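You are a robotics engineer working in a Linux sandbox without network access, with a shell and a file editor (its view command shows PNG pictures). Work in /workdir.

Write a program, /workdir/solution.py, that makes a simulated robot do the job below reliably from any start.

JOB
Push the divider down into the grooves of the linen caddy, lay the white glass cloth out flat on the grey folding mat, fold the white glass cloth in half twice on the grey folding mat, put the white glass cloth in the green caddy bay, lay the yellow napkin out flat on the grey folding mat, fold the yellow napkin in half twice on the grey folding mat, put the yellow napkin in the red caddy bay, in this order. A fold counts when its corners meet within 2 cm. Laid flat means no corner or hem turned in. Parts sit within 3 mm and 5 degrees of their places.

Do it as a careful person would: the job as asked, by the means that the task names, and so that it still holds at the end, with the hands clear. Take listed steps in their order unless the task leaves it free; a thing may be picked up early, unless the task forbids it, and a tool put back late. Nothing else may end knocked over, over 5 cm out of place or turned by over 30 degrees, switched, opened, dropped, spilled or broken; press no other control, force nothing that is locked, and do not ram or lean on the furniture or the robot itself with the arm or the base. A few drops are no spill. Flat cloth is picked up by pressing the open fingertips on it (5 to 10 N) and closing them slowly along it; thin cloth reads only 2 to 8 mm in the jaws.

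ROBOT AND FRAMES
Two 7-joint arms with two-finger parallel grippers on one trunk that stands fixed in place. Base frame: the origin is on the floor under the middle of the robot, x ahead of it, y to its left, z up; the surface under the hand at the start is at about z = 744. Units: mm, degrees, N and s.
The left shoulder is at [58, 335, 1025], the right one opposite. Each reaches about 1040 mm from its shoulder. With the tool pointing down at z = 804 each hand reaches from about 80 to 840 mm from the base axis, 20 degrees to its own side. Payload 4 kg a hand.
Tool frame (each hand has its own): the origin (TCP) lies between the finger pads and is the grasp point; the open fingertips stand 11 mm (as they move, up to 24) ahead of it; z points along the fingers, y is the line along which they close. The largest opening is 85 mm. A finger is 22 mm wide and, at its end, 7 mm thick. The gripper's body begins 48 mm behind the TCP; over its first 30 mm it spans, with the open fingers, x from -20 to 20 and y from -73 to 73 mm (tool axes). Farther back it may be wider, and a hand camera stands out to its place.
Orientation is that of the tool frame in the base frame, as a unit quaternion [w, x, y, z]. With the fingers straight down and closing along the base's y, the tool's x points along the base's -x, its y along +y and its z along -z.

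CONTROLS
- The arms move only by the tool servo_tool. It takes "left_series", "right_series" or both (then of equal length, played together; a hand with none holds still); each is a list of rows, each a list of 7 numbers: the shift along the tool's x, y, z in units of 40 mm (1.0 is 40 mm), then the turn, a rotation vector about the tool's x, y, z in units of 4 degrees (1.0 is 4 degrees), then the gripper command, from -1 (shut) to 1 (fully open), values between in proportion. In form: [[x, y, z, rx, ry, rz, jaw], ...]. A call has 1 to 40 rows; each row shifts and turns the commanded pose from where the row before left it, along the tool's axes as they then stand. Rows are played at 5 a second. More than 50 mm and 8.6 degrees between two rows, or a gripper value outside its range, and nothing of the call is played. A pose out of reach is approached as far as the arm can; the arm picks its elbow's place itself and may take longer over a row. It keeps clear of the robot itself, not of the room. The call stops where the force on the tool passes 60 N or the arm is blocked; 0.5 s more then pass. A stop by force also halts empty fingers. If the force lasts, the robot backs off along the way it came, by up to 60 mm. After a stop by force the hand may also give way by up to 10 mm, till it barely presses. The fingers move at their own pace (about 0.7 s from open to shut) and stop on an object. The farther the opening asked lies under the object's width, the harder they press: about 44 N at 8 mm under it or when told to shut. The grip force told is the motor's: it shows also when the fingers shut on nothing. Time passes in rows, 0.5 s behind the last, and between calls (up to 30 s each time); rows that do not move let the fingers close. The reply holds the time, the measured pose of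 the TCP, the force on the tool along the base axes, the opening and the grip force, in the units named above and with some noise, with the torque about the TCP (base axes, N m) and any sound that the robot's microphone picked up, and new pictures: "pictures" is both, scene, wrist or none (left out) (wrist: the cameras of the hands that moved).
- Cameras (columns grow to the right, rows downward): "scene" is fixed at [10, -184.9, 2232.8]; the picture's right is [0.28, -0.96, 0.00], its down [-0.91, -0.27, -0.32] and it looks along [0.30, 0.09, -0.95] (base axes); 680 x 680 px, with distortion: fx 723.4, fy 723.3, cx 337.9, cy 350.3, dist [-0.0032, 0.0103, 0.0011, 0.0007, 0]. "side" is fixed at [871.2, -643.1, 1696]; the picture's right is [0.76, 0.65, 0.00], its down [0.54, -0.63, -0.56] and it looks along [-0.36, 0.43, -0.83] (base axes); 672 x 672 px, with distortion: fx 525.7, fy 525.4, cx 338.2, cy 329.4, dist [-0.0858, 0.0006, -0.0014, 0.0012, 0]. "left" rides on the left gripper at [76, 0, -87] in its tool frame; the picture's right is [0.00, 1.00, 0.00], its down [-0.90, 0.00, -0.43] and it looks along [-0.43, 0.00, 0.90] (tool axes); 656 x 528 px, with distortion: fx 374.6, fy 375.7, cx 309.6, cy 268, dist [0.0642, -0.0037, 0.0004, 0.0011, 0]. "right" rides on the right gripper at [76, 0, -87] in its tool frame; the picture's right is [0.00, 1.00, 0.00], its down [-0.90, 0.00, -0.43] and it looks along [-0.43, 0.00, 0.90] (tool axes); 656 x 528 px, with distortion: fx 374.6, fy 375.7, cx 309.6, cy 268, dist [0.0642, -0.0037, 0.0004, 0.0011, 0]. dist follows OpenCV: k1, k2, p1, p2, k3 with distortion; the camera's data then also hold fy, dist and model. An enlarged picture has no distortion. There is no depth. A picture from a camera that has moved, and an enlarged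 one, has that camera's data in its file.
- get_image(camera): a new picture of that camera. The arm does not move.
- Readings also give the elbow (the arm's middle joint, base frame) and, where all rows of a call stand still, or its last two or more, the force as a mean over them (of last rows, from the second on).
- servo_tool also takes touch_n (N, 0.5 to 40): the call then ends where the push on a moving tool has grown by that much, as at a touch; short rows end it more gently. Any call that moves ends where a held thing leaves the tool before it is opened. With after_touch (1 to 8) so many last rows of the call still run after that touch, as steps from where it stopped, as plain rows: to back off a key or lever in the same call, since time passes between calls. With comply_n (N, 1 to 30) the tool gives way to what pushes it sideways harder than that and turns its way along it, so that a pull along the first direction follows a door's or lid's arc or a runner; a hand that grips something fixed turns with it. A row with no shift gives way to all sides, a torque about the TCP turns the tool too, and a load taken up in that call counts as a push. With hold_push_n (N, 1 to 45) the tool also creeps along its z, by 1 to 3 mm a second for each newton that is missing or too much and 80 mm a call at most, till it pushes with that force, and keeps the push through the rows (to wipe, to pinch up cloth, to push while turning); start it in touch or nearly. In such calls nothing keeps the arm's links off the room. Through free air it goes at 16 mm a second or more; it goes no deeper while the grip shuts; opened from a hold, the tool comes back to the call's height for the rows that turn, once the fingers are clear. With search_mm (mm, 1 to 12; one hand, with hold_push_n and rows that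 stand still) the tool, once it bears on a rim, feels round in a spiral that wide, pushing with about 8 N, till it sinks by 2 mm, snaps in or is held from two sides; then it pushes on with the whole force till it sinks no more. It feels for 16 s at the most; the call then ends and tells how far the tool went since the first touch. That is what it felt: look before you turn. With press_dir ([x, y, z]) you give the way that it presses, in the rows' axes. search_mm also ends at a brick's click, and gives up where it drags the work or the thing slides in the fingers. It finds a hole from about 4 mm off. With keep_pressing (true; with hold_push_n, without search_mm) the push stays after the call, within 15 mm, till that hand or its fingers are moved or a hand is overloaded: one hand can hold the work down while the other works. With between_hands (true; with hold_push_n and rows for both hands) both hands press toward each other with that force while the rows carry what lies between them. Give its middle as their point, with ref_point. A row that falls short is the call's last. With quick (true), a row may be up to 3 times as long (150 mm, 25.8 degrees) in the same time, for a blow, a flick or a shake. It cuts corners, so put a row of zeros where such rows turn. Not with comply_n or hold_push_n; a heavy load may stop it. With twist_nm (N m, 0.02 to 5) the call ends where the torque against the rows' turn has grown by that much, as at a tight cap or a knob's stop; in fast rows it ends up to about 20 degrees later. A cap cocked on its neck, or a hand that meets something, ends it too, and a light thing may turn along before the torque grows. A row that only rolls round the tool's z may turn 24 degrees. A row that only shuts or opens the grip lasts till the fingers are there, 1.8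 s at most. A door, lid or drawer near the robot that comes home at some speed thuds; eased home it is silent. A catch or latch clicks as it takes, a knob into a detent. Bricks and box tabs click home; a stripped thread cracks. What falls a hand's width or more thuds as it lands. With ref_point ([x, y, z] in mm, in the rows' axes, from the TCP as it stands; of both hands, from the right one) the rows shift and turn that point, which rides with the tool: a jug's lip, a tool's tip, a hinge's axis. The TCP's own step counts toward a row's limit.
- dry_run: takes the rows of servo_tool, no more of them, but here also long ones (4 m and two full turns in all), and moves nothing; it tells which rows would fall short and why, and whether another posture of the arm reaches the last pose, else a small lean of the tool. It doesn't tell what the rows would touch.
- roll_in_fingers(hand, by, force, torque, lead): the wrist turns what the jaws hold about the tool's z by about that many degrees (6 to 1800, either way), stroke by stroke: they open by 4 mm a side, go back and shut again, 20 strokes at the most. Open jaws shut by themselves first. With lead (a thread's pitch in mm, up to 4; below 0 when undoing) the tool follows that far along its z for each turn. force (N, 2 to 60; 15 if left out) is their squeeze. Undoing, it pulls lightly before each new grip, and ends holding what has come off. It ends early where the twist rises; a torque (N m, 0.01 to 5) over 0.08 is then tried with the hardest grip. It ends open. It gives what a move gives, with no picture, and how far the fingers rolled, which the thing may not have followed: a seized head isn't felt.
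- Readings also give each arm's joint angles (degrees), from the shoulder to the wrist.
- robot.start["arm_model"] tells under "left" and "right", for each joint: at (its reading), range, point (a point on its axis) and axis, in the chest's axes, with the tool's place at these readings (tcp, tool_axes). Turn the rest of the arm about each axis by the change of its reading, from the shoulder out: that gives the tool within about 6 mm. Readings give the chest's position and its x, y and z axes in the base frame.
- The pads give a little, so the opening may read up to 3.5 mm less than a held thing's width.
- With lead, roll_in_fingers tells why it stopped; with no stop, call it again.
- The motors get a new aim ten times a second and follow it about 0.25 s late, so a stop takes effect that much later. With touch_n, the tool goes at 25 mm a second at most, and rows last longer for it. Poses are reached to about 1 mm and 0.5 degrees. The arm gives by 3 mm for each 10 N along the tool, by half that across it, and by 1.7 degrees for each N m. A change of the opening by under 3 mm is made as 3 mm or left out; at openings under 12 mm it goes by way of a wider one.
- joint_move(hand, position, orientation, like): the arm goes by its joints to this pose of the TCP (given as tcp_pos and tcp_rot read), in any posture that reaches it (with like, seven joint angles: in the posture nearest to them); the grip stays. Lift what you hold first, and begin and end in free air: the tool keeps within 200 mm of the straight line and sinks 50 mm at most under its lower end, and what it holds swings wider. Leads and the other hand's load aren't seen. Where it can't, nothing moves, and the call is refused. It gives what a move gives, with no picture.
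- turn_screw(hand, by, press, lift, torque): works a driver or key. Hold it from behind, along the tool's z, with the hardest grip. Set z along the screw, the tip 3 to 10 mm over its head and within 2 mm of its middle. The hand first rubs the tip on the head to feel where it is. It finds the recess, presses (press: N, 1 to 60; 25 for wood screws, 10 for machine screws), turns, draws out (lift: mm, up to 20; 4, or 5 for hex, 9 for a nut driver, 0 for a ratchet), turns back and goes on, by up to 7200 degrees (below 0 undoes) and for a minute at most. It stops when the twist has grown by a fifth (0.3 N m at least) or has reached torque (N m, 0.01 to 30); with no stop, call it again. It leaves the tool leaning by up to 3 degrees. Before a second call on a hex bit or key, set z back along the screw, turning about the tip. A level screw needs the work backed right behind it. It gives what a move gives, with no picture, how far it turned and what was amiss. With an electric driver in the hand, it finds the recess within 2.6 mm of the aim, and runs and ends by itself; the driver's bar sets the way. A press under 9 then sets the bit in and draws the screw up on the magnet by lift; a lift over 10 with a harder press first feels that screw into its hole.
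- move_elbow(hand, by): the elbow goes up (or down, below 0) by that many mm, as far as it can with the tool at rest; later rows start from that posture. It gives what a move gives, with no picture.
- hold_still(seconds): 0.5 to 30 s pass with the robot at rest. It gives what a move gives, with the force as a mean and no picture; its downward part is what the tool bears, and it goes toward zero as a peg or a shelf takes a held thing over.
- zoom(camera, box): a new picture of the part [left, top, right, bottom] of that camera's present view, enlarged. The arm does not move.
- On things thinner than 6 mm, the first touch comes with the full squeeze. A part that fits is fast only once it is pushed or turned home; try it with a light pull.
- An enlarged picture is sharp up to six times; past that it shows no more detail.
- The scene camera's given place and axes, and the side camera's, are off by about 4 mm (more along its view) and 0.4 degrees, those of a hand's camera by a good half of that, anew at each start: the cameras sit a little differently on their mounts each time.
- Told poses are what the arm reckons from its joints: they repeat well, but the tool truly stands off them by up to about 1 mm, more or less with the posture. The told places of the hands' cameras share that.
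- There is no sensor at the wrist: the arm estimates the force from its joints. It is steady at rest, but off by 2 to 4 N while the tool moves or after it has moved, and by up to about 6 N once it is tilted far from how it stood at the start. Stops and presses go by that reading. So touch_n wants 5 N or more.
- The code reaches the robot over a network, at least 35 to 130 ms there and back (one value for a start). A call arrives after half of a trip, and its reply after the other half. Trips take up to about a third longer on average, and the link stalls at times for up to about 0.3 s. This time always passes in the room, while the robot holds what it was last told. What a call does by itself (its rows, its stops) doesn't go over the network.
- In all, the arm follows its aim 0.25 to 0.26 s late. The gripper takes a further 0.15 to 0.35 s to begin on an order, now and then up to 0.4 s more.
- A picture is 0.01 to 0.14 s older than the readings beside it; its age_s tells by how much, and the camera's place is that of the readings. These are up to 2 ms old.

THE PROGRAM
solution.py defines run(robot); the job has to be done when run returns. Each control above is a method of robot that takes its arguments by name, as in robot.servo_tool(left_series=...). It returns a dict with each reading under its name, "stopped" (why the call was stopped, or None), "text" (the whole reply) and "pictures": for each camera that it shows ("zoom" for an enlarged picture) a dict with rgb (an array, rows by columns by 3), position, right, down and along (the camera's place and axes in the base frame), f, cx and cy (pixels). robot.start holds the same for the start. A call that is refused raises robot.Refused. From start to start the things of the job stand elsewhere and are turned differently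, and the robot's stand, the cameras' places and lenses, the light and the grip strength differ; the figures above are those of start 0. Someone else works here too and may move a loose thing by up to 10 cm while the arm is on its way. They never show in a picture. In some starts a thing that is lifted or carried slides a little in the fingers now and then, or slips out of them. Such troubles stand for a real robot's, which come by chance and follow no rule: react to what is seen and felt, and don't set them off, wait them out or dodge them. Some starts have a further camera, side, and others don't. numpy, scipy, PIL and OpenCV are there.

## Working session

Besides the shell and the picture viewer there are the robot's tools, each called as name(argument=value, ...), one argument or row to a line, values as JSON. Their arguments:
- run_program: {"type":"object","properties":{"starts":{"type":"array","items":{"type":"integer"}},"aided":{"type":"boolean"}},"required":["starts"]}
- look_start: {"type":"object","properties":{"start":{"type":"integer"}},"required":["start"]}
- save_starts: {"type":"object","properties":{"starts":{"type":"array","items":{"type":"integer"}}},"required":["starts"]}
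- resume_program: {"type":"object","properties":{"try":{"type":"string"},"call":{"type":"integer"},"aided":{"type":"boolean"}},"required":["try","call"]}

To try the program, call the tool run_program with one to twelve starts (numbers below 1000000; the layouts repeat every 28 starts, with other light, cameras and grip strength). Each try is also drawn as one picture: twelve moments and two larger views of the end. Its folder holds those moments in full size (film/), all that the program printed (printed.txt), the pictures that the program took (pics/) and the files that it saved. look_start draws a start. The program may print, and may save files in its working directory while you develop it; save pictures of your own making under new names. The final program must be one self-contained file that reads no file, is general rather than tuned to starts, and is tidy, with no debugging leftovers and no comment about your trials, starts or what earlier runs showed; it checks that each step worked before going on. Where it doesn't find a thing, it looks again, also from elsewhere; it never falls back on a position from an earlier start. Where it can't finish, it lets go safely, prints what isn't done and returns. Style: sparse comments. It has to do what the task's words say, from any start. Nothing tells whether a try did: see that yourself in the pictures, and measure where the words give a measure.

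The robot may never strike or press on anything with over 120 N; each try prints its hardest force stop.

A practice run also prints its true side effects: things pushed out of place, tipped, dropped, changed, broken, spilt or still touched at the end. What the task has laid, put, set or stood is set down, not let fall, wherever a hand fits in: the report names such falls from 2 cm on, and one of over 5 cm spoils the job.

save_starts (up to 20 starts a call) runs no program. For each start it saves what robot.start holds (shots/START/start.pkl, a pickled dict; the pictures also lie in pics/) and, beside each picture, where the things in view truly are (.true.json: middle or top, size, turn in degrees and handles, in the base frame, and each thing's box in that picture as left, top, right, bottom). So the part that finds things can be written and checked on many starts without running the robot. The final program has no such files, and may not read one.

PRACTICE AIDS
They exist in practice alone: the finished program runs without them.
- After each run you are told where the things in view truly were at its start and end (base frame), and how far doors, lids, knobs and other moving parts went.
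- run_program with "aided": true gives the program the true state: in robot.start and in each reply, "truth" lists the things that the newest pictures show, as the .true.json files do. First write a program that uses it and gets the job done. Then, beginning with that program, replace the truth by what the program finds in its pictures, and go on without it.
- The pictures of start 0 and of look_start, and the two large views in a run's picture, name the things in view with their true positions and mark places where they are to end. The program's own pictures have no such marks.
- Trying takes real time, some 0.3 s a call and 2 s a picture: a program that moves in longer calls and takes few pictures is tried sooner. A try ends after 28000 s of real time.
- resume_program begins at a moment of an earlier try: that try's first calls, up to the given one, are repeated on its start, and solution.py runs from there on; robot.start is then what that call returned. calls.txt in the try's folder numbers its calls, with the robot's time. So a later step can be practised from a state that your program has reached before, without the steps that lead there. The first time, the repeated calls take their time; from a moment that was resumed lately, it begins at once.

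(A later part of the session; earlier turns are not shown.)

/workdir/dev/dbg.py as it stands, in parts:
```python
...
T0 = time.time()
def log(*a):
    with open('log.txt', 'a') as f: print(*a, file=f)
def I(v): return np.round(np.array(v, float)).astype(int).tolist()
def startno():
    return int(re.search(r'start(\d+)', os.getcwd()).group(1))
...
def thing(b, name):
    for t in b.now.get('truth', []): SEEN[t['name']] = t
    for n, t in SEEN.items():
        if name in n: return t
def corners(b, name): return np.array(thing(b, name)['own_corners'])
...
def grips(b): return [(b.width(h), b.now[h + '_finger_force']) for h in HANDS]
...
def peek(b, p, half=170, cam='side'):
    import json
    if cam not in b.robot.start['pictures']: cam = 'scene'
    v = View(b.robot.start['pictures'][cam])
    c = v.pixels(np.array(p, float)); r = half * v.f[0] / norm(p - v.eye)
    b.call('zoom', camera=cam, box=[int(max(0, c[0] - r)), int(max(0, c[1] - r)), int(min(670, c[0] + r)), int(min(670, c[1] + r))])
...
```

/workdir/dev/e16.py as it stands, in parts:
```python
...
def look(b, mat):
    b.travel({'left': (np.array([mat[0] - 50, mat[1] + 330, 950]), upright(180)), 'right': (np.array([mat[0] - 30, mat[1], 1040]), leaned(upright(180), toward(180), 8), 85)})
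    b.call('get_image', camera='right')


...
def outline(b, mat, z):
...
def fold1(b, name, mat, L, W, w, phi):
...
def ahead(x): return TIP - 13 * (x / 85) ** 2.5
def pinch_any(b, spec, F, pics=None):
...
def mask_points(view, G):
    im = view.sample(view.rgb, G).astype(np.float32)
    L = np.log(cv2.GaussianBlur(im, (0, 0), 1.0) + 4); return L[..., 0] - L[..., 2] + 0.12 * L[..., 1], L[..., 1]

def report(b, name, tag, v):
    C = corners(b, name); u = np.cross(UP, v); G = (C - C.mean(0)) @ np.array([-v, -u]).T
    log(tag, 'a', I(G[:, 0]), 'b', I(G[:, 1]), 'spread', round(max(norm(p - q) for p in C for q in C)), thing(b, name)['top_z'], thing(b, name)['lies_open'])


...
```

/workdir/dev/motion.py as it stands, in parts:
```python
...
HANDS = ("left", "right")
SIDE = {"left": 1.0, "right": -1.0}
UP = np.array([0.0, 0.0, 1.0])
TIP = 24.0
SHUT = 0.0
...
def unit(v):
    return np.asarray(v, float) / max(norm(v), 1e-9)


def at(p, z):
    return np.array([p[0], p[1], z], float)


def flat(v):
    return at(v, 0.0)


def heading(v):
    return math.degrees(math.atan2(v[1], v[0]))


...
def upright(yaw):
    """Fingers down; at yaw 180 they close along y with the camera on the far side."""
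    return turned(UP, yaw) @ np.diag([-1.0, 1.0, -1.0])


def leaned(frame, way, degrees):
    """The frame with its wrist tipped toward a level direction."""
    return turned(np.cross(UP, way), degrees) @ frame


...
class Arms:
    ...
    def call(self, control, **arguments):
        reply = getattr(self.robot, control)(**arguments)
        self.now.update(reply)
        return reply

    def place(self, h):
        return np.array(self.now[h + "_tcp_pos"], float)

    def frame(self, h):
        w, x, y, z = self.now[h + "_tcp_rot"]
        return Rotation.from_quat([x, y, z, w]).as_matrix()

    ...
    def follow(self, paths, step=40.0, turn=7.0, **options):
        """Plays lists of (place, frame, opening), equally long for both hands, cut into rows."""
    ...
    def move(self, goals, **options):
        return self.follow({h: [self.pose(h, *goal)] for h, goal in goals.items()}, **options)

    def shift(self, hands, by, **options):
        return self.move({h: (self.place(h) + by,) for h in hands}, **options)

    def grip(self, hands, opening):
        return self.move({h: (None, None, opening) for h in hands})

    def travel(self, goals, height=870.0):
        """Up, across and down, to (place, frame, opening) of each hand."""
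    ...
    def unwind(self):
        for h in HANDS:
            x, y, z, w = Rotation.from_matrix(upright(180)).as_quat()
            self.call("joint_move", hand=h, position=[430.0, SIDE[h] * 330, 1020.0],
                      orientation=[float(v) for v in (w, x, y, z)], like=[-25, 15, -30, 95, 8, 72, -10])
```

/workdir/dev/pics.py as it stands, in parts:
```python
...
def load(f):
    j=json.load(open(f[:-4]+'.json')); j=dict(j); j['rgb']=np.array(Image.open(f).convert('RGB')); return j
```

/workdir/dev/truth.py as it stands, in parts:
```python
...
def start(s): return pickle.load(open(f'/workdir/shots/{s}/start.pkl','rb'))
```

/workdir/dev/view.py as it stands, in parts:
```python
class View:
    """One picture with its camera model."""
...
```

```bash
cd /workdir; cat dev/e16.py; ls runs dev
```

```text
X = np.array([1., 0, 0]); Y = np.array([0, 1., 0])
def pinch(b, spec, z, w=44, F=8, k=0.0, yaws=None):
    # spec: hand -> (centre, dir); k=.5 keeps the finger on the +dir side in place
    goals = {}
    for h, (p, d) in spec.items():
        f = closing_along(d, (yaws or {}).get(h, 180))
        goals[h] = (at(p, z + TIP - (w / 85) ** 2.5 * 13), f, w)
    b.travel({h: (g[0] + UP * 25, g[1], w) for h, g in goals.items()}, 830)
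    b.move({h: (g[0] + UP * 2, g[1]) for h, g in goals.items()})
    err = [I(b.place(h) - goals[h][0]) for h in spec]
    b.follow({h: [b.pose(h)] * 4 for h in spec}, hold_push_n=F)
    ws = np.linspace(w, 13, max(2, round((w - 13) / 7.5)) + 1)[1:]
    rise = lambda x: UP * 13 * ((w / 85) ** 2.5 - (x / 85) ** 2.5)
    b.follow({h: [(b.place(h) + spec[h][1] * k * (w - x) + rise(x), b.frame(h), x) for x in ws] for h in spec}, hold_push_n=F)
    b.grip(spec, SHUT)
    log('  pinch', err if np.abs(err).max() > 4 else '', [(b.width(h), b.now[h + '_finger_force'], round(b.tip(h)[2])) for h in spec], thing(b, 'white')['top_z'])

def both(m, u, sep, lean, opening=SHUT):
    f = leaned(closing_along(u), -np.cross(u, UP), lean)
    return {h: (m + SIDE[h] * u * sep / 2 - TIP * f[:, 2], f, opening) for h in HANDS}
def play(b, seq, **kw): return b.follow({h: [s[h] for s in seq] for h in seq[0]}, **kw)
def sides(C): return [round(norm(C[i] - C[(i + 1) % 4])) for i in range(4)]

def lay(b, name, mat, L, W, how):
    for attempt in range(3):
        C = corners(b, name)
        spec = {}
        for h, c, o, f in (('left', C[0], C[1], C[3]), ('right', C[1], C[0], C[2])):
            u, v = unit(flat(o - c)), unit(flat(f - c))
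            spec[h] = (c + v * 14 + u * 27, u)
        pinch(b, spec, 743, k=.5)
        r = b.shift(HANDS, np.array([8, 0, 40.]), step=15)
        if min(b.width(h) for h in HANDS) > 1 and not r['stopped']: break
        b.shift(HANDS, np.array([-8, 0, -33.])); b.grip(HANDS, 40); b.shift(HANDS, UP * 40)
    else:
        return False
    sep = W - 2 * 49 + 14
    m0 = (b.tip('left') + b.tip('right')) / 2; u0 = unit(flat(b.tip('left') - b.tip('right'))); v0 = np.cross(u0, UP)
    top = 745 + L + 5
    xn = mat[0] - L / 2 + 10; xf = mat[0] + 160
    r = play(b, [both(at(m0 + v0 * 100, 745 + 190), u0, sep, 10), both(at(m0 + v0 * 150, top), u0, sep, 20), both(np.array([xf, mat[1], top]), Y, sep, 20)], step=30)
    r = play(b, [both(np.array([xf, mat[1], 745 + L - 35]), Y, sep, 20), both(np.array([xf - 70, mat[1], 745 + L - 75]), Y, sep, 15), both(np.array([xn + 30, mat[1], 745 + 25]), Y, sep, 5), both(np.array([xn, mat[1], 745 + 6]), Y, sep, 0)], step=20)
    if how == 0:
        b.move({h: (b.place(h) + SIDE[h] * Y * 25 + UP * 2, None, 50) for h in HANDS}, step=8)
        b.move({h: (b.place(h) + SIDE[h] * Y * 25 + UP * 25,) for h in HANDS})
    else:
        b.shift(HANDS, -UP * 3)
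        b.follow({h: [b.pose(h)] * 4 for h in HANDS}, hold_push_n=8)
        b.follow({h: [(b.place(h) + SIDE[h] * Y * x / 2, b.frame(h), x) for x in (14, 22, 30, 38, 46, 52, 52)] for h in HANDS}, hold_push_n=8)
        if how == 2: b.move({h: (b.place(h) + SIDE[h] * Y * 15,) for h in HANDS}, step=5, hold_push_n=8)
        b.shift(HANDS, UP * 35)
    C = corners(b, name)
    log('LAY', how, 'sides', sides(C), I(C[0] - mat), I(C[1] - mat), thing(b, name)['top_z'])
    return True

def smooth(b, name):
    C = corners(b, name); u = unit(flat(C[3] - C[2])); v = np.cross(u, UP)
    P = dict(left=C[0] - u * 7 + v * 12, right=C[1] + u * 7 + v * 12)
    b.travel({h: (at(P[h], 770 + TIP), closing_along(u), SHUT) for h in HANDS}, 810)
    b.move({h: (at(P[h], 748 + TIP),) for h in HANDS})
    b.follow({h: [b.pose(h)] * 4 for h in HANDS}, hold_push_n=8)
    m = (C[2] + C[3]) / 2
    b.move({h: (b.place(h) + u * (SIDE[h] * 184 - (C[i] - m) @ u),) for i, h in enumerate(HANDS)}, step=6, hold_push_n=8)
    b.shift(HANDS, UP * 35)
    C = corners(b, name); log('SMOOTH sides', sides(C), thing(b, name)['top_z'])

def look(b, mat):
    b.travel({'left': (np.array([mat[0] - 50, mat[1] + 330, 950]), upright(180)), 'right': (np.array([mat[0] - 30, mat[1], 1040]), leaned(upright(180), toward(180), 8), 85)})
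    b.call('get_image', camera='right')


def pair(m, u, sep, splay=0, way=None, lean=0, opening=SHUT, twist=0):
    out = {}
    for h in HANDS:
        o = SIDE[h] * u
        f = leaned(upright(heading(o) + 180 + twist), o, splay)
        if lean: f = leaned(f, way, lean)
        out[h] = (m + o * sep / 2 - TIP * f[:, 2], f, opening)
    return out

def pinch2(b, m, u, sep, splay, w, F, twist=0):
    drop = lambda x: 13 * (x / 85) ** 2.5
    b.travel(pair(m + UP * 25, u, sep + 30, splay, opening=w, twist=twist), 830)
    play(b, [pair(m + UP * 20, u, sep, splay, opening=w, twist=twist), pair(m + UP * (2 - drop(w)), u, sep, splay, opening=w, twist=twist)])
    b.follow({h: [b.pose(h)] * 4 for h in HANDS}, hold_push_n=F)
    ws = np.linspace(w, 13, max(2, round((w - 13) / 7.5)) + 1)[1:]
    b.follow({h: [(b.place(h) + UP * (drop(w) - drop(x)), b.frame(h), x) for x in ws] for h in HANDS}, hold_push_n=F)
    b.grip(HANDS, SHUT)
    log('  pinch', [(b.width(h), b.now[h + '_finger_force'], round(b.tip(h)[2])) for h in HANDS], thing(b, 'white')['top_z'])

def drape(b, m0, u0, sep, splay, hang, land, u, v, length, floor=745):
    r = play(b, [pair(at(m0, floor + hang + 25), u0, sep, splay)], step=20)
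    r = play(b, [pair(at(land - v * 35, floor + hang + 30), u, sep, splay)], step=20, turn=4)
    state(b, 'white', ' hang'); log('   ', grips(b), r['stopped'])
    r = play(b, [pair(at(land + v * 25, floor + hang - 20), u, sep, splay), pair(at(land + v * (length - 45), floor + 28), u, sep, splay), pair(at(land + v * (length - 15), floor + 10), u, sep, splay)], step=15)
    state(b, 'white', ' down'); log('   ', grips(b), r['stopped'], [I(b.tip(h)) for h in HANDS])
    b.move({h: (b.place(h) + v * 15, None, 32) for h in HANDS}, step=5)
    b.shift(HANDS, v * 30, step=10)
    b.shift(HANDS, UP * 50)

def outline(b, mat, z):
    view = View(b.now['pictures']['right']); G = grid(mat, (170, 210), z)
    im = view.sample(view.rgb, G).astype(np.float32)
    seen = ndimage.binary_erosion(im.sum(-1) > 0, iterations=4)
    L = np.log(cv2.GaussianBlur(im, (0, 0), 1.5) + 4); s = L[..., 0] - L[..., 2] + 0.12 * L[..., 1]
    lo, hi = np.percentile(s[seen], [12, 93])
    lab, n = ndimage.label(ndimage.binary_opening(seen & (s > (lo + hi) / 2), iterations=2))
    m = ndimage.binary_fill_holes(lab == 1 + np.argmax(np.bincount(lab.ravel())[1:]))
    return G[m]

def fold1(b, name, mat, L, W, w, phi):
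    C = corners(b, name); u = unit(flat(C[3] - C[2]))
    P = dict(left=C[3] + unit(flat(C[0] - C[3])) * (L / 2 - 3) - u * 19, right=C[2] + unit(flat(C[1] - C[2])) * L / 2 + u * 19)
    m = at((P['left'] + P['right']) / 2, 746); u = unit(flat(P['left'] - P['right'])); sep = norm(flat(P['left'] - P['right']))
    pinch2(b, m, u, sep, 0, w, 8)
    u1 = toward(90 + phi); v = np.cross(u1, UP)
    drape(b, m, u, sep, 0, L / 2 - w / 2, mat - X * 15 - v * 88, u1, v, L / 2 + 10)
    C = corners(b, name)
    log('FOLD1', w, 'gaps', I(C[3] - C[0]), I(C[2] - C[1]), 'sides', sides(C), thing(b, name)['top_z'], thing(b, name)['lies_open'])

def fold2(b, name, mat, L, W, w, F, splay, inset, twist):
    C = corners(b, name); v = unit(flat(C[1] + C[2] - C[0] - C[3])); u = np.cross(UP, v)
    Q = outline(b, mat, 750); c = C.mean(0)
    t = (Q[abs((Q - c) @ v) < 15] - c) @ u; lo, hi = t.min(), t.max()
    log('  edge beyond corners', round(-lo))
    lo += inset; hi -= 16
    m = at(c + u * (lo + hi) / 2, 750); sep = hi - lo
    log('  strip', round(hi - lo), I(m))
    pinch2(b, m, u, sep, splay, w, F, twist)
    drape(b, m, u, sep, splay, W / 2 - w / 2, at(m, 0) - v * 140, u, v, W / 2 + 10)
    C = corners(b, name)
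    log('FOLD2', w, F, splay, inset, twist, 'gaps(a,b,z)', I((C - C.mean(0)) @ np.array([-v, -u, UP]).T), round(max(norm(p - q) for p in C for q in C)), thing(b, name)['top_z'], thing(b, name)['lies_open'])
    return v

def spread(b, name, tag):
    C = corners(b, name); t = thing(b, name)
    log(tag, 'spread', round(max(norm(p - q) for p in C for q in C)), I(C - C.mean(0)), 'at', I(C.mean(0)), t['top_z'], t['lies_open'])

def edge_grip(b, h, edge, out, inside=30, outside=8, roll=0, F=8, z=745, keep=1.0):
    # rear finger presses `inside` mm in, front finger slides on the mat
    w = inside + outside
    f = leaned(closing_along(out), out, roll); y = f[:, 1] * np.sign(f[:, 1] @ out)
    drop = lambda x: TIP - 13 * (x / 85) ** 2.5
    mid = at(edge + out * (outside - inside) / 2, z + 3 + w / 2 * abs(math.sin(math.radians(roll))))
    p = mid - drop(w) * f[:, 2]
    b.travel({h: (p + UP * 30, f, w)}, 830); b.move({h: (p + UP * 2,)})
    b.follow({h: [b.pose(h)] * 4}, hold_push_n=F)
    ws = np.linspace(w, 13, max(2, round((w - 13) / 6)) + 1)[1:]
    p = b.place(h); s = math.sin(math.radians(roll))
    b.follow({h: [(p - flat(y) * (w - x) * (keep - .5) - UP * (w - x) / 2 * s - (drop(x) - drop(w)) * f[:, 2], f, x) for x in ws]}, hold_push_n=F)
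    b.grip([h], SHUT)
    log('  grip', grips(b)[1], I(b.tip(h)), I(b.force(h)))


def carry(b, name, mat, v, kind, inside, roll, H):
    B = np.array(thing(b, 'green')['top']); d = toward(thing(b, 'linen')['yaw']); d = d * np.sign(d @ v)
    u = np.cross(UP, v); Q = outline(b, mat, 752); c = Q.mean(0)
    spread(b, name, 'start')
    out = v if kind == 'S' else -v
    front = Q[(Q - c) @ out > 45]; t = (front - c) @ u
    off = t.min() + 35 if kind == 'K' else (t.min() + t.max()) / 2
    mid = c + u * off
    edge = mid + out * ((Q[abs((Q - mid) @ u) < 11] - mid) @ out).max()
    b.move({'right': (at(edge, 900), upright(180)), 'left': aim(b, 'left', at(edge, 820), toward(60), 340, 30)})
    edge_grip(b, 'right', edge, out, inside, 8, roll)
    spread(b, name, 'gripped'); peek(b, edge)
    def over(p, way, a=0):
        g = leaned(closing_along(way), way, a); return {'right': (p - TIP * g[:, 2], g, SHUT)}
    t0 = b.tip('right'); d = d * np.sign(d @ out); B = B + np.cross(UP, d) * ((mid - c) @ np.cross(UP, out))
    if H < 150:
        play(b, [over(at(t0 + out * 25, 745 + H), out, roll), over(at(B - d * 170, 745 + H), d)], step=15); spread(b, name, 'drag'); b.call('get_image', camera='left')
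        play(b, [over(at(B - d * 40, 745 + H), d), over(at(B + d * 60, 785), d), over(at(B + d * 72, 762), d)], step=15)
    else:
        play(b, [over(at(t0 - out * 10, 745 + 80), out), over(at(t0 - out * 70, 745 + 170), out), over(at(t0 - out * 90, 745 + H), out)], step=20); spread(b, name, 'hang'); b.call('get_image', camera='left')
        play(b, [over(at(B - d * 92, 745 + H + 15), d), over(at(B - d * 88, 745 + 185), d), over(at(B - d * 55, 745 + 150), d), over(at(B + d * 55, 785), d), over(at(B + d * 72, 762), d)], step=18)
    spread(b, name, 'in'); log('   ', grips(b)[1]); peek(b, B)
    b.move({'right': (b.place('right') + d * 4 + UP * 2, None, 26)}, step=3)
    b.shift(['right'], UP * 60)
    spread(b, name, 'END %s %d %d %d' % (kind, inside, roll, H))
    b.move({'right': (at(B - X * 20, 960), upright(180), 85)}, pictures='wrist')


def ahead(x): return TIP - 13 * (x / 85) ** 2.5
def pinch_any(b, spec, F, pics=None):
    # spec: hand -> (start centre of tips, end centre, frame, opening)
    def pose(h, t, up=0, base=None):
        p, q, f, w = spec[h]; x = w + (13 - w) * t
        return (p + (q - p) * (w - x) / w - ahead(x) * f[:, 2] + UP * up + (0 if base is None else base[h]), f, x)
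    mid = sum(s[0] for s in spec.values()) / len(spec)
    b.travel({h: (pose(h, 0, 28)[0] + unit(flat(spec[h][0] - mid)) * 15,) + pose(h, 0)[1:] for h in spec}, 830)
    b.follow({h: [pose(h, 0, 22), pose(h, 0, 3)] for h in spec}, **({'pictures': 'wrist'} if pics else {}))
    log('  err', [I(b.place(h) - pose(h, 0, 3)[0]) for h in spec])
    b.follow({h: [b.pose(h)] * 4 for h in spec}, hold_push_n=F)
    base = {h: b.place(h) - pose(h, 0)[0] for h in spec}
    b.follow({h: [pose(h, t, 0, base) for t in np.linspace(0, 1, 6)[1:]] for h in spec}, hold_push_n=F)
    b.grip(spec, SHUT)
    log('  pinch', [(b.width(h), b.now[h + '_finger_force'], round(b.tip(h)[2])) for h in spec], thing(b, 'white')['top_z'])

def slide(b, h, p, q, F=7):
    f = b.frame(h); f = closing_along(q - p)
    b.travel({h: (at(p, 772 + TIP), f, SHUT)}, 810); b.move({h: (at(p, 750 + TIP),)})
    b.follow({h: [b.pose(h)] * 4}, hold_push_n=F)
    b.move({h: (b.place(h) + flat(q - p),)}, step=5, hold_push_n=F); b.shift([h], UP * 30)


def mask_points(view, G):
    im = view.sample(view.rgb, G).astype(np.float32)
    L = np.log(cv2.GaussianBlur(im, (0, 0), 1.0) + 4); return L[..., 0] - L[..., 2] + 0.12 * L[..., 1], L[..., 1]

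def report(b, name, tag, v):
    C = corners(b, name); u = np.cross(UP, v); G = (C - C.mean(0)) @ np.array([-v, -u]).T
    log(tag, 'a', I(G[:, 0]), 'b', I(G[:, 1]), 'spread', round(max(norm(p - q) for p in C for q in C)), thing(b, name)['top_z'], thing(b, name)['lies_open'])


def fold2z(b, name, mat, W, mode, w=48, splay=8, inset=11, F=8, sinset=12):
    C = corners(b, name); v = unit(flat(C[1] + C[2] - C[0] - C[3])); u = np.cross(UP, v)
    Q = outline(b, mat, 746); c = at(C.mean(0), 746)
    t = (Q[abs((Q - c) @ v) < 25] - c) @ u; lo, hi = np.percentile(t, 0.3), t.max()
    near_spine = Q[(Q - c) @ u > hi - 35]; s = (near_spine - c) @ v; so = (s.min() + s.max()) / 2
    eo = ((C[2] + C[3]) / 2 - c) @ v
    E = c + u * lo + v * eo; S = c + u * (hi - sinset) + v * so
    fr = leaned(upright(heading(-u) + 180), -u, splay); fl = leaned(upright(heading(u) + 180), u, 8)
    p = E + u * inset + UP * 11 * math.sin(math.radians(splay))
    pinch_any(b, {'left': (S + UP * 2, S + UP * 2, fl, w), 'right': (p, p, fr, w)}, F, True)
    P = {h: at(b.place(h), 745 - TIP * b.frame(h)[2, 2]) for h in HANDS}; R = {h: b.frame(h) for h in HANDS}
    def go(points, **kw): return b.follow({h: [(P[h] + v * s + UP * z, R[h], SHUT) for s, z in points] for h in HANDS}, **kw)
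    def O(tip, lean, way=u):
        f = leaned(upright(heading(u) + 180), way, lean); return {'left': (tip - TIP * f[:, 2], f, SHUT)}
    hang = W / 2 - w / 2; dg = unit(v * 180 + u * 140)
    if mode == 'hang':
        go([(0, 25), (0, 270), (-130, 270)], step=20); log('  hang', I(corners(b, name)[:, 2]), grips(b))
        b.grip(['right'], 40); b.shift(['right'], -u * 40 + UP * 40); b.shift(['right'], -Y * 230 + X * 40)
        t0 = b.tip('left') - u * 110
        play(b, [O(t0, 35)], step=15); b.call('hold_still', seconds=1.0); report(b, name, '  Ohang', v); log('   ', I(corners(b, name) - b.tip('left'))); peek(b, t0 - UP * 100, 170)
        play(b, [O(at(t0, 745 + 215), 35), O(at(t0 + dg * 45, 745 + 170), 30), O(at(t0 + dg * 185, 745 + 35), 15), O(at(t0 + dg * 220, 745 + 10), 10)], step=15)
    else:
        go([(0, 25), (0, hang + 30), (-200, hang + 30)], step=20); log('  hang', I(corners(b, name)[:, 2]), grips(b))
        go([(-140, hang - 20), (-20, 28), (10, 10)], step=15); report(b, name, '  down', v)
        b.grip(['right'], 26); b.shift(['right'], -u * 25 + UP * 10, step=10); b.shift(['right'], UP * 80 - Y * 200); report(b, name, '  E free', v)
        t0 = b.tip('left')
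        play(b, [O(at(t0 + dg * 15, 745 + 75), 25), O(at(t0 + dg * 110, 745 + 75), 25)], step=15); report(b, name, '  drag', v); peek(b, t0, 170)
        play(b, [O(at(t0 + dg * 135, 745 + 30), 15), O(at(t0 + dg * 145, 745 + 10), 10)], step=15)
    report(b, name, '  laid', v)
    b.grip(['left'], 26); b.shift(['left'], u * 20 + UP * 15, step=10); b.shift(['left'], UP * 50)
    report(b, name, 'FOLD2 ' + mode, v)
    return v

def run(robot):
    b = Arms(robot); k = startno() // 28 % 6
    mat = np.array(thing(b, 'mat')['top'])
    b.unwind()
    if not lay(b, 'white', mat, 280, 360, 1): return
    fold1(b, 'white', mat, 280, 360, 46, 18)
    look(b, mat)
    v = fold2z(b, 'white', mat, 360, ['hang', 'drag'][k % 2])
    look(b, mat)
dev:
base0.py
dbg.py
e1.py
e10.py
e11.py
e12.py
e13.py
e14.py
e15.py
e16.py
e2.py
e3.py
e4.py
e5.py
e6.py
e7.py
e8.py
e9.py
mont.py
motion.py
pics.py
pm.py
queue.txt
reach.py
truth.py
view.py

runs:
003_start0
004_start0
005_start100
005_start16
005_start44
005_start72
006_start100
006_start128
006_start156
006_start16
006_start184
006_start212
006_start240
006_start268
006_start296
006_start324
006_start44
006_start72
007_start0
007_start1
007_start10
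007_start11
007_start2
007_start7
007_start8
007_start9
008_start11
008_start123
008_start151
008_start179
008_start207
008_start235
008_start263
008_start291
008_start319
008_start39
008_start67
008_start95
009_start11
009_start123
009_start151
009_start179
009_start207
009_start235
009_start263
009_start291
009_start319
009_start39
009_start67
009_start95
010_start11
010_start123
010_start151
010_start179
010_start207
010_start235
010_start263
010_start291
010_start319
010_start39
010_start67
010_start95
011_start11
011_start151
011_start263
011_start291
011_start39
011_start67
012_start11
012_start39
013_start11
013_start123
013_start151
013_start39
013_start67
013_start95
014_start11
014_start123
014_start151
014_start39
014_start67
014_start95
015_start11
015_start123
015_start151
015_start39
015_start67
015_start95
016_start11
017_start11
018_start11
018_start123
018_start151
018_start39
018_start67
018_start95
019_start11
019_start123
019_start151
019_start39
019_start67
019_start95
020_start11
020_start123
020_start151
020_start39
020_start67
020_start95
021_start11
021_start123
021_start151
021_start39
021_start67
021_start95
```

```bash
cd /workdir; for d in runs/021_*; do echo == $d; cat $d/log.txt; done; cat shots/11/pics/*scene*.true.json | python3 -c "
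import json,sys
for t in json.load(sys.stdin): print(t)"
```

```text
== runs/021_start11
  pinch  [(2.4, 26.2, 741), (3.2, 6.7, 742)] 756.0
LAY 1 sides [358, 270, 361, 276] [-144, 180, 1] [-140, -178, 1] 751.0
  pinch [(4.9, 3.3, 746), (3.2, 6.2, 746)] 766.0
 hang [[284, 38, 772], [403, -296, 772], [426, -301, 772], [298, 35, 773]] 908.0 0.13 t 68.9
    [(2.4, 26.6), (2.7, 5.7)] None
 down [[344, 59, 746], [454, -280, 747], [461, -291, 745], [353, 52, 745]] 771.0 0.5 t 72.9
    [(2.4, 26.8), (2.7, 6.5)] None [[466, 73, 754], [564, -233, 755]]
FOLD1 46 gaps [8, -8, -2] [7, -11, -2] sides [357, 13, 360, 11] 761.0 0.54
  err [[0, 0, -1], [0, 0, 0]]
  pinch [(4.3, 3.5, 747), (8.9, 26.3, 747)] 770.0
  hang [843, 865, 799, 804] [(1.9, 27.0), (8.9, 25.2)]
  Ohang a [-18, -21, -5, 43] b [23, 46, -56, -13] spread 116 1037.0 0.15
    [[-35, -33, -171], [-56, -43, -160], [36, 3, -214], [-19, 36, -207]]
  laid a [-1, -70, 17, 54] b [1, 60, -16, -45] spread 162 804.0 0.23
FOLD2 hang a [-2, -71, 19, 54] b [0, 59, -10, -49] spread 165 804.0 0.23
== runs/021_start123
  pinch  [(4.4, 5.6, 742), (2.8, 6.1, 742)] 755.0
LAY 1 sides [356, 274, 361, 276] [-141, 184, 1] [-144, -172, 1] 750.0
  pinch [(2.8, 7.4, 746), (2.8, 6.1, 746)] 763.0
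 hang [[293, 41, 772], [399, -297, 772], [417, -305, 769], [300, 34, 773]] 907.0 0.13 t 68.4
    [(2.8, 7.5), (2.8, 5.9)] None
 down [[344, 55, 746], [455, -281, 747], [460, -293, 745], [354, 51, 745]] 770.0 0.5 t 72.3
    [(2.8, 7.9), (2.8, 5.5)] None [[465, 72, 754], [565, -233, 755]]
FOLD1 46 gaps [9, -5, -2] [5, -12, -2] sides [355, 13, 360, 10] 761.0 0.54
  err [[0, 0, 0], [0, 0, 1]]
  pinch [(2.4, 4.8, 747), (5.2, 7.2, 747)] 768.0
  hang [848, 886, 843, 847] [(2.4, 4.7), (4.4, 5.6)]
  Ohang a [-5, -30, -19, 55] b [21, 63, -62, -22] spread 136 1037.0 0.15
    [[-28, -20, -176], [-60, -57, -159], [56, -8, -211], [-5, 50, -205]]
  laid a [-15, -51, 18, 48] b [17, 47, -33, -30] spread 128 789.0 0.25
FOLD2 hang a [-15, -55, 19, 51] b [17, 48, -31, -33] spread 133 791.0 0.27
== runs/021_start151
  pinch  [(4.1, 6.4, 742), (3.2, 6.5, 742)] 755.0
LAY 1 sides [358, 270, 361, 278] [-143, 181, 1] [-139, -177, 1] 752.0
  pinch [(4.4, 3.2, 746), (2.7, 8.1, 746)] 765.0
 hang [[290, 41, 771], [397, -299, 773], [412, -307, 772], [297, 34, 772]] 908.0 0.11 t 67.2
    [(2.4, 21.5), (2.7, 6.9)] None
 down [[344, 58, 746], [453, -281, 747], [460, -292, 745], [355, 51, 745]] 770.0 0.5 t 71.1
    [(2.4, 21.9), (2.7, 7.1)] None [[466, 72, 756], [564, -234, 754]]
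FOLD1 46 gaps [10, -9, -1] [6, -11, -2] sides [357, 13, 358, 13] 760.0 0.54
  err [[0, 0, 1], [0, 0, 0]]
  pinch [(4.1, 6.6, 747), (8.3, 18.5, 747)] 772.0
  hang [770, 782, 756, 758] [(4.1, 6.0), (3.6, 21.8)]
  down a [7, -25, 8, 10] b [12, 8, -13, -7] spread 39 780.0 0.26
  E free a [7, -25, 8, 10] b [12, 8, -13, -6] spread 39 780.0 0.27
  drag a [4, -23, 9, 9] b [12, 6, -13, -5] spread 37 843.0 0.22
  laid a [4, -23, 9, 9] b [12, 5, -12, -6] spread 37 840.0 0.22
FOLD2 drag a [4, -22, 8, 10] b [13, 6, -13, -6] spread 36 778.0 0.28
== runs/021_start39
  pinch  [(4.9, 4.6, 741), (5.3, 3.8, 742)] 755.0
LAY 1 sides [358, 275, 361, 274] [-142, 182, 1] [-144, -176, 2] 751.0
  pinch [(4.2, 2.5, 745), (2.3, 22.7, 746)] 764.0
 hang [[296, 42, 772], [396, -297, 769], [411, -307, 770], [301, 36, 771]] 907.0 0.13 t 69.0
    [(2.3, 22.7), (2.3, 23.0)] None
 down [[344, 58, 746], [451, -282, 747], [459, -293, 745], [354, 51, 745]] 770.0 0.51 t 73.1
    [(2.3, 22.9), (2.3, 22.6)] None [[465, 72, 755], [563, -233, 754]]
FOLD1 46 gaps [9, -6, -1] [7, -11, -2] sides [356, 13, 361, 11] 761.0 0.53
  err [[0, -1, 1], [0, -1, 0]]
  pinch [(5.3, 3.3, 746), (10.6, 22.5, 747)] 774.0
  hang [767, 786, 745, 745] [(3.4, 22.6), (10.3, 22.2)]
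  down a [4, -24, 15, 5] b [44, 47, -39, -52] spread 104 782.0 0.29
  E free a [4, -25, 16, 5] b [44, 47, -39, -52] spread 104 781.0 0.3
  drag a [-14, -36, 19, 31] b [45, 45, -42, -48] spread 115 843.0 0.25
  laid a [-14, -36, 20, 31] b [45, 45, -42, -48] spread 115 842.0 0.26
FOLD2 drag a [-14, -36, 20, 30] b [45, 46, -42, -49] spread 116 777.0 0.32
== runs/021_start67
  pinch  [(2.8, 8.7, 742), (2.8, 14.2, 742)] 756.0
LAY 1 sides [356, 273, 360, 277] [-143, 178, 1] [-143, -178, 1] 750.0
  pinch [(2.8, 5.4, 746), (3.1, 4.3, 746)] 762.0
 hang [[288, 41, 771], [400, -296, 770], [415, -305, 770], [298, 36, 773]] 907.0 0.11 t 67.7
    [(2.8, 4.6), (2.8, 3.2)] None
 down [[343, 57, 747], [453, -282, 747], [460, -292, 745], [353, 52, 745]] 771.0 0.5 t 71.8
    [(2.8, 4.8), (2.8, 3.7)] None [[465, 71, 755], [565, -234, 755]]
FOLD1 46 gaps [9, -7, -2] [7, -10, -2] sides [357, 12, 359, 12] 760.0 0.54
  err [[0, 0, 0], [0, 0, 0]]
  pinch [(3.7, 10.1, 747), (9.6, 29.4, 747)] 768.0
  hang [849, 867, 806, 804] [(2.5, 5.4), (9.6, 28.2)]
  Ohang a [-9, -18, 11, 15] b [34, 10, -24, -21] spread 61 1028.0 0.12
    [[-74, -24, -193], [-48, -25, -187], [-25, 13, -196], [-29, 16, -199]]
  laid a [-10, -27, 15, 22] b [27, 6, -17, -16] spread 54 778.0 0.25
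FOLD2 hang a [-10, -27, 15, 22] b [27, 5, -17, -15] spread 53 779.0 0.26
== runs/021_start95
  pinch  [(2.9, 9.3, 742), (2.4, 33.3, 741)] 755.0
LAY 1 sides [357, 274, 361, 277] [-144, 181, 1] [-143, -176, 1] 749.0
  pinch [(2.9, 8.4, 745), (2.9, 13.4, 745)] 763.0
 hang [[293, 40, 771], [396, -300, 771], [407, -310, 771], [299, 34, 771]] 908.0 0.13 t 66.6
    [(2.9, 7.9), (2.4, 13.4)] None
 down [[344, 56, 746], [453, -283, 747], [461, -293, 745], [353, 49, 745]] 771.0 0.51 t 70.7
    [(2.9, 8.8), (2.9, 13.6)] None [[465, 72, 755], [564, -233, 755]]
FOLD1 46 gaps [8, -8, -2] [8, -10, -2] sides [357, 13, 359, 11] 761.0 0.53
  err [[0, 0, 0], [0, 1, -1]]
  pinch [(3.1, 4.5, 746), (4.1, 9.8, 748)] 768.0
  hang [768, 782, 758, 761] [(2.9, 3.6), (4.1, 9.3)]
  down a [7, -23, 8, 7] b [11, 9, -13, -7] spread 38 780.0 0.26
  E free a [7, -23, 8, 7] b [11, 9, -13, -7] spread 38 780.0 0.27
  drag a [6, -20, 7, 7] b [11, 10, -13, -7] spread 35 834.0 0.24
  laid a [6, -20, 7, 7] b [11, 10, -13, -8] spread 35 833.0 0.24
FOLD2 drag a [7, -20, 7, 6] b [11, 10, -12, -8] spread 35 778.0 0.28
time_s
things
```

```bash
cd /workdir; sed -n '/^def mask_points/,$p' dev/e15.py; cat runs/021_start95/calls.txt | cut -c1-110 | head -70; ls runs/021_start95 runs/021_start95/pics
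```

```text
def mask_points(view, G):
    im = view.sample(view.rgb, G).astype(np.float32)
    L = np.log(cv2.GaussianBlur(im, (0, 0), 1.0) + 4); return L[..., 0] - L[..., 2] + 0.12 * L[..., 1], L[..., 1]

def report(b, name, tag, v):
    C = corners(b, name); u = np.cross(UP, v); G = (C - C.mean(0)) @ np.array([-v, -u]).T
    log(tag, 'a', I(G[:, 0]), 'b', I(G[:, 1]), 'spread', round(max(norm(p - q) for p in C for q in C)), thing(b, name)['top_z'], thing(b, name)['lies_open'])

def fold2y(b, name, mat, W, w=48, splay=4, inset=8, F=10, taut=6, sinset=14):
    C = corners(b, name); v = unit(flat(C[1] + C[2] - C[0] - C[3])); u = np.cross(UP, v)
    Q = outline(b, mat, 746); c = at(C.mean(0), 746)
    t = (Q[abs((Q - c) @ v) < 25] - c) @ u; lo, hi = np.percentile(t, 0.3), t.max()
    near_spine = Q[(Q - c) @ u > hi - 35]; s = (near_spine - c) @ v; so = (s.min() + s.max()) / 2
    E = c + u * lo; S = c + u * (hi - sinset) + v * so
    fr = leaned(upright(heading(-u) + 180), -u, splay); fl = leaned(upright(heading(u) + 180), u, 6)
    b.travel({'right': (E + u * inset + UP * 18 - ahead(w) * fr[:, 2], fr, w)}, 830); b.call('get_image', camera='right')
    ts = np.arange(-14, 14, .5); G = E + u * ts[:, None, None] + v * np.arange(-12, 12, .5)[None, :, None]
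    g = mask_points(View(b.now['pictures']['right']), G)[1].mean(1); e = ts[np.argmax(np.diff(g))]
    log('  spine offset', round(so, 1), 'edge corr', e, 'width', round(hi - lo)); E = E + u * e
    p = E + u * inset + UP * 11 * math.sin(math.radians(splay))
    pinch_any(b, {'left': (S + UP * 2, S + UP * 2, fl, w), 'right': (p, p, fr, w)}, F)
    P = {h: at(b.place(h), 745 - TIP * b.frame(h)[2, 2]) + u * SIDE[h] * taut / 2 for h in HANDS}; R = {h: b.frame(h) for h in HANDS}
    def go(points, **kw): return b.follow({h: [(P[h] + v * s + UP * z, R[h], SHUT) for s, z in points] for h in HANDS}, **kw)
    hang = W / 2 - w / 2
    go([(0, 25), (0, hang + 30), (-175, hang + 30)], step=20); log('  hang', I(corners(b, name)[:, 2]), grips(b)); peek(b, c - v * 175 + UP * 80, 140)
    e = 35 - (w - 48) / 2
    go([(-115, hang - 20), (e - 30, 28), (e, 10)], step=15); report(b, name, '  down', v)
    b.move({h: (b.place(h) + v * 15, None, 32) for h in HANDS}, step=5)
    b.shift(HANDS, v * (30 + (w - 48) / 2), step=10); b.shift(HANDS, UP * 50)
    report(b, name, 'FOLD2 w%d' % w, v)
    return v

def neaten(b, name, mat, v, places, inside=30, roll=6, hang=140):
    u = np.cross(UP, v); Q = outline(b, mat, 750); c = at(Q.mean(0), 747)
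    band = Q[(Q - c) @ u > 35]; s = (band - c) @ v; s0, s1 = s.min(), s.max(); spec = {}
    for h, t in places.items():
        m = c + v * (s0 + (s1 - s0) * t); edge = m + u * ((Q[abs((Q - m) @ v) < 11] - m) @ u).max(); w = inside + 8
        o = -SIDE[h] * v; f = leaned(upright(heading(o) + 180), u, roll)
        if len(places) == 2: f = leaned(f, o, 3)
        spec[h] = (edge - u * (inside - w / 2) + UP * w / 2 * math.sin(math.radians(roll)), edge - u * inside, f, w)
    pinch_any(b, spec, 8); report(b, name, '  gripped', v)
    P = {h: at(b.place(h), 745 - TIP * b.frame(h)[2, 2]) for h in spec}; R = {h: b.frame(h) for h in spec}
    def go(points, **kw): return b.follow({h: [(P[h] + u * s + UP * z, R[h], SHUT) for s, z in points] for h in spec}, **kw)
    go([(-5, 60), (-50, hang), (-110, hang + 20)], step=20); log('  hang', I(corners(b, name)[:, 2]), grips(b)); peek(b, c - u * 50 + UP * 80, 140)
    go([(-60, hang - 45), (5, 28), (28, 12)], step=15)
    b.move({h: (b.place(h) + u * 8, None, 28) for h in spec}, step=4); b.shift(spec, u * 15, step=8); b.shift(spec, UP * 50)
    report(b, name, 'NEAT %s' % list(places.values()), v)

def run(robot):
    b = Arms(robot); k = startno() // 28 % 6
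    mat = np.array(thing(b, 'mat')['top'])
    b.unwind()
    if not lay(b, 'white', mat, 280, 360, 1): return
    fold1(b, 'white', mat, 280, 360, 46, 18)
    look(b, mat)
    v = fold2y(b, 'white', mat, 360, w=[48, 84][k % 2])
    look(b, mat)
    neaten(b, 'white', mat, v, [dict(right=.5), dict(right=.3), dict(left=.14, right=.82)][k // 2])
    look(b, mat)
1 8.7 s joint_move
2 16.7 s joint_move
3 20.7 s servo_tool
4 21.7 s servo_tool
5 23.1 s servo_tool
6 24.9 s servo_tool
7 30.5 s servo_tool
8 31.7 s servo_tool
9 37.8 s servo_tool
10 42.9 s servo_tool
11 43.6 s servo_tool
12 45.0 s servo_tool
13 47.1 s servo_tool
14 48.0 s servo_tool
15 51.6 s servo_tool
16 52.6 s servo_tool
17 54.0 s servo_tool
18 56.2 s servo_tool
19 61.8 s servo_tool
20 64.0 s servo_tool
21 66.6 s servo_tool
22 70.7 s servo_tool
23 72.0 s servo_tool
24 73.4 s servo_tool
25 74.4 s servo_tool
26 78.8 s servo_tool
27 78.9 s get_image
28 84.9 s servo_tool
29 85.9 s servo_tool
30 87.4 s servo_tool
31 90.2 s servo_tool
32 95.8 s servo_tool
33 103.3 s servo_tool
34 107.9 s servo_tool
35 109.1 s servo_tool
36 110.3 s servo_tool
37 112.9 s servo_tool
38 114.9 s servo_tool
39 115.0 s zoom
40 115.8 s servo_tool
41 117.0 s servo_tool
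42 117.8 s servo_tool
43 119.3 s servo_tool
44 126.9 s servo_tool
45 127.0 s get_image
runs/021_start95:
calls.txt
film
film.png
log.txt
pics
printed.txt
solution.py

runs/021_start95/pics:
000_left.json
000_left.png
000_right.json
000_right.png
000_scene.json
000_scene.png
000_side.json
000_side.png
038_right.json
038_right.png
041_left.json
041_left.png
041_right.json
041_right.png
056_zoom.json
056_zoom.png
063_right.json
063_right.png
```

```bash
cd /workdir; python3 - <<'E'
s=open('dev/e16.py').read()
base=s[:s.index('def fold2z')]
# drop unused
import re
def drop(src,name):
    m=re.search(r'^def %s\(.*?(?=^def |\Z)'%name,src,re.S|re.M); return src[:m.start()]+src[m.end():]
for n in ('fold2','carry','slide','smooth'): base=drop(base,n)
base=base.replace("def fold1(b, name, mat, L, W, w, phi):","def fold1(b, name, mat, L, W, w, phi, z=746):").replace("/ 2, 746); u = unit(flat(P['left']","/ 2, z); u = unit(flat(P['left']")
open('dev/b17.py','w').write(base)
open('dev/e17.py','w').write('''
def edge_seen(b, E, u, v):
    ts = np.arange(-14, 26, .5); G = E + u * ts[:, None, None] + v * np.arange(-12, 12, .5)[None, :, None]
    g = mask_points(View(b.now['pictures']['right']), G)[1].mean(1); e = ts[np.argmax(np.diff(g))]
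    log('  profile', I((g[::2] - g[0]) * 100))
    return e

def fold2(b, name, mat, W, over, sign, w=46, F=8, sinset=12, shift=0):
    C = corners(b, name); v = unit(flat(C[1] + C[2] - C[0] - C[3])); u = np.cross(UP, v)
    Q = outline(b, mat, 746); c = at(C.mean(0), 746)
    t = (Q[abs((Q - c) @ v) < 25] - c) @ u; lo, hi = np.percentile(t, 0.3), t.max()
    near_spine = Q[(Q - c) @ u > hi - 35]; s = (near_spine - c) @ v; so = (s.min() + s.max()) / 2
    eo = ((C[2] + C[3]) / 2 - c) @ v - shift
    E = c + u * lo + v * eo; S = c + u * (hi - sinset) + v * so
    fr = upright(heading(-u) + 180); fl = leaned(upright(heading(u) + 180), u, 8)
    b.travel({'right': (E + UP * 18 - ahead(w) * fr[:, 2], fr, w)}, 830); b.call('get_image', camera='right')
    e = edge_seen(b, E, u, v); log('  spine offset', round(so, 1), 'edge corr', e, 'width', round(hi - lo)); E = E + u * e
    p = E + u * (over - 11)
    pinch_any(b, {'left': (S + UP * 2, S + UP * 2, fl, w), 'right': (p, p, fr, w)}, F)
    P = {h: at(b.place(h), 745 - TIP * b.frame(h)[2, 2]) for h in HANDS}; R = {h: b.frame(h) for h in HANDS}
    def go(points, **kw): return b.follow({h: [(P[h] + v * s * sign + UP * z, R[h], SHUT) for s, z in points] for h in HANDS}, **kw)
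    hang = W / 2 - w / 2
    go([(0, 25)], step=15, pictures='wrist')
    go([(0, hang + 40), (-190, hang + 40)], step=20); log('  hang', I(corners(b, name)[:, 2]), grips(b)); peek(b, c - v * 190 * sign + UP * 100, 140)
    go([(-130, hang - 20), (-10, 28), (20, 10)], step=15); report(b, name, '  down', v * sign)
    b.grip(HANDS, 26); b.move({h: (b.place(h) + u * SIDE[h] * 25 + UP * 10,) for h in HANDS}, step=10); b.shift(HANDS, UP * 50)
    report(b, name, 'FOLD2 over %d sign %d' % (over, sign), v * sign)
    return v

def run(robot):
    b = Arms(robot); k = startno() // 28 % 6
    mat = np.array(thing(b, 'mat')['top'])
    b.unwind()
    fold1(b, 'white', mat, 280, 360, 46, 18, 742)
    look(b, mat)
    v = fold2(b, 'white', mat, 360, [6, 9, 12][k // 2], [-1, 1][k % 2])
    look(b, mat)
''')
d=open('dev/dbg.py').read().replace("print(*a, file=f)","print('[%d]' % (time.time() - T0), *a, file=f)")
open('dev/dbg.py','w').write(d)
E
cat dev/motion.py dev/view.py dev/dbg.py dev/b17.py dev/e17.py > solution.py; python3 -c "import solution"
```

```text
(no output)
```

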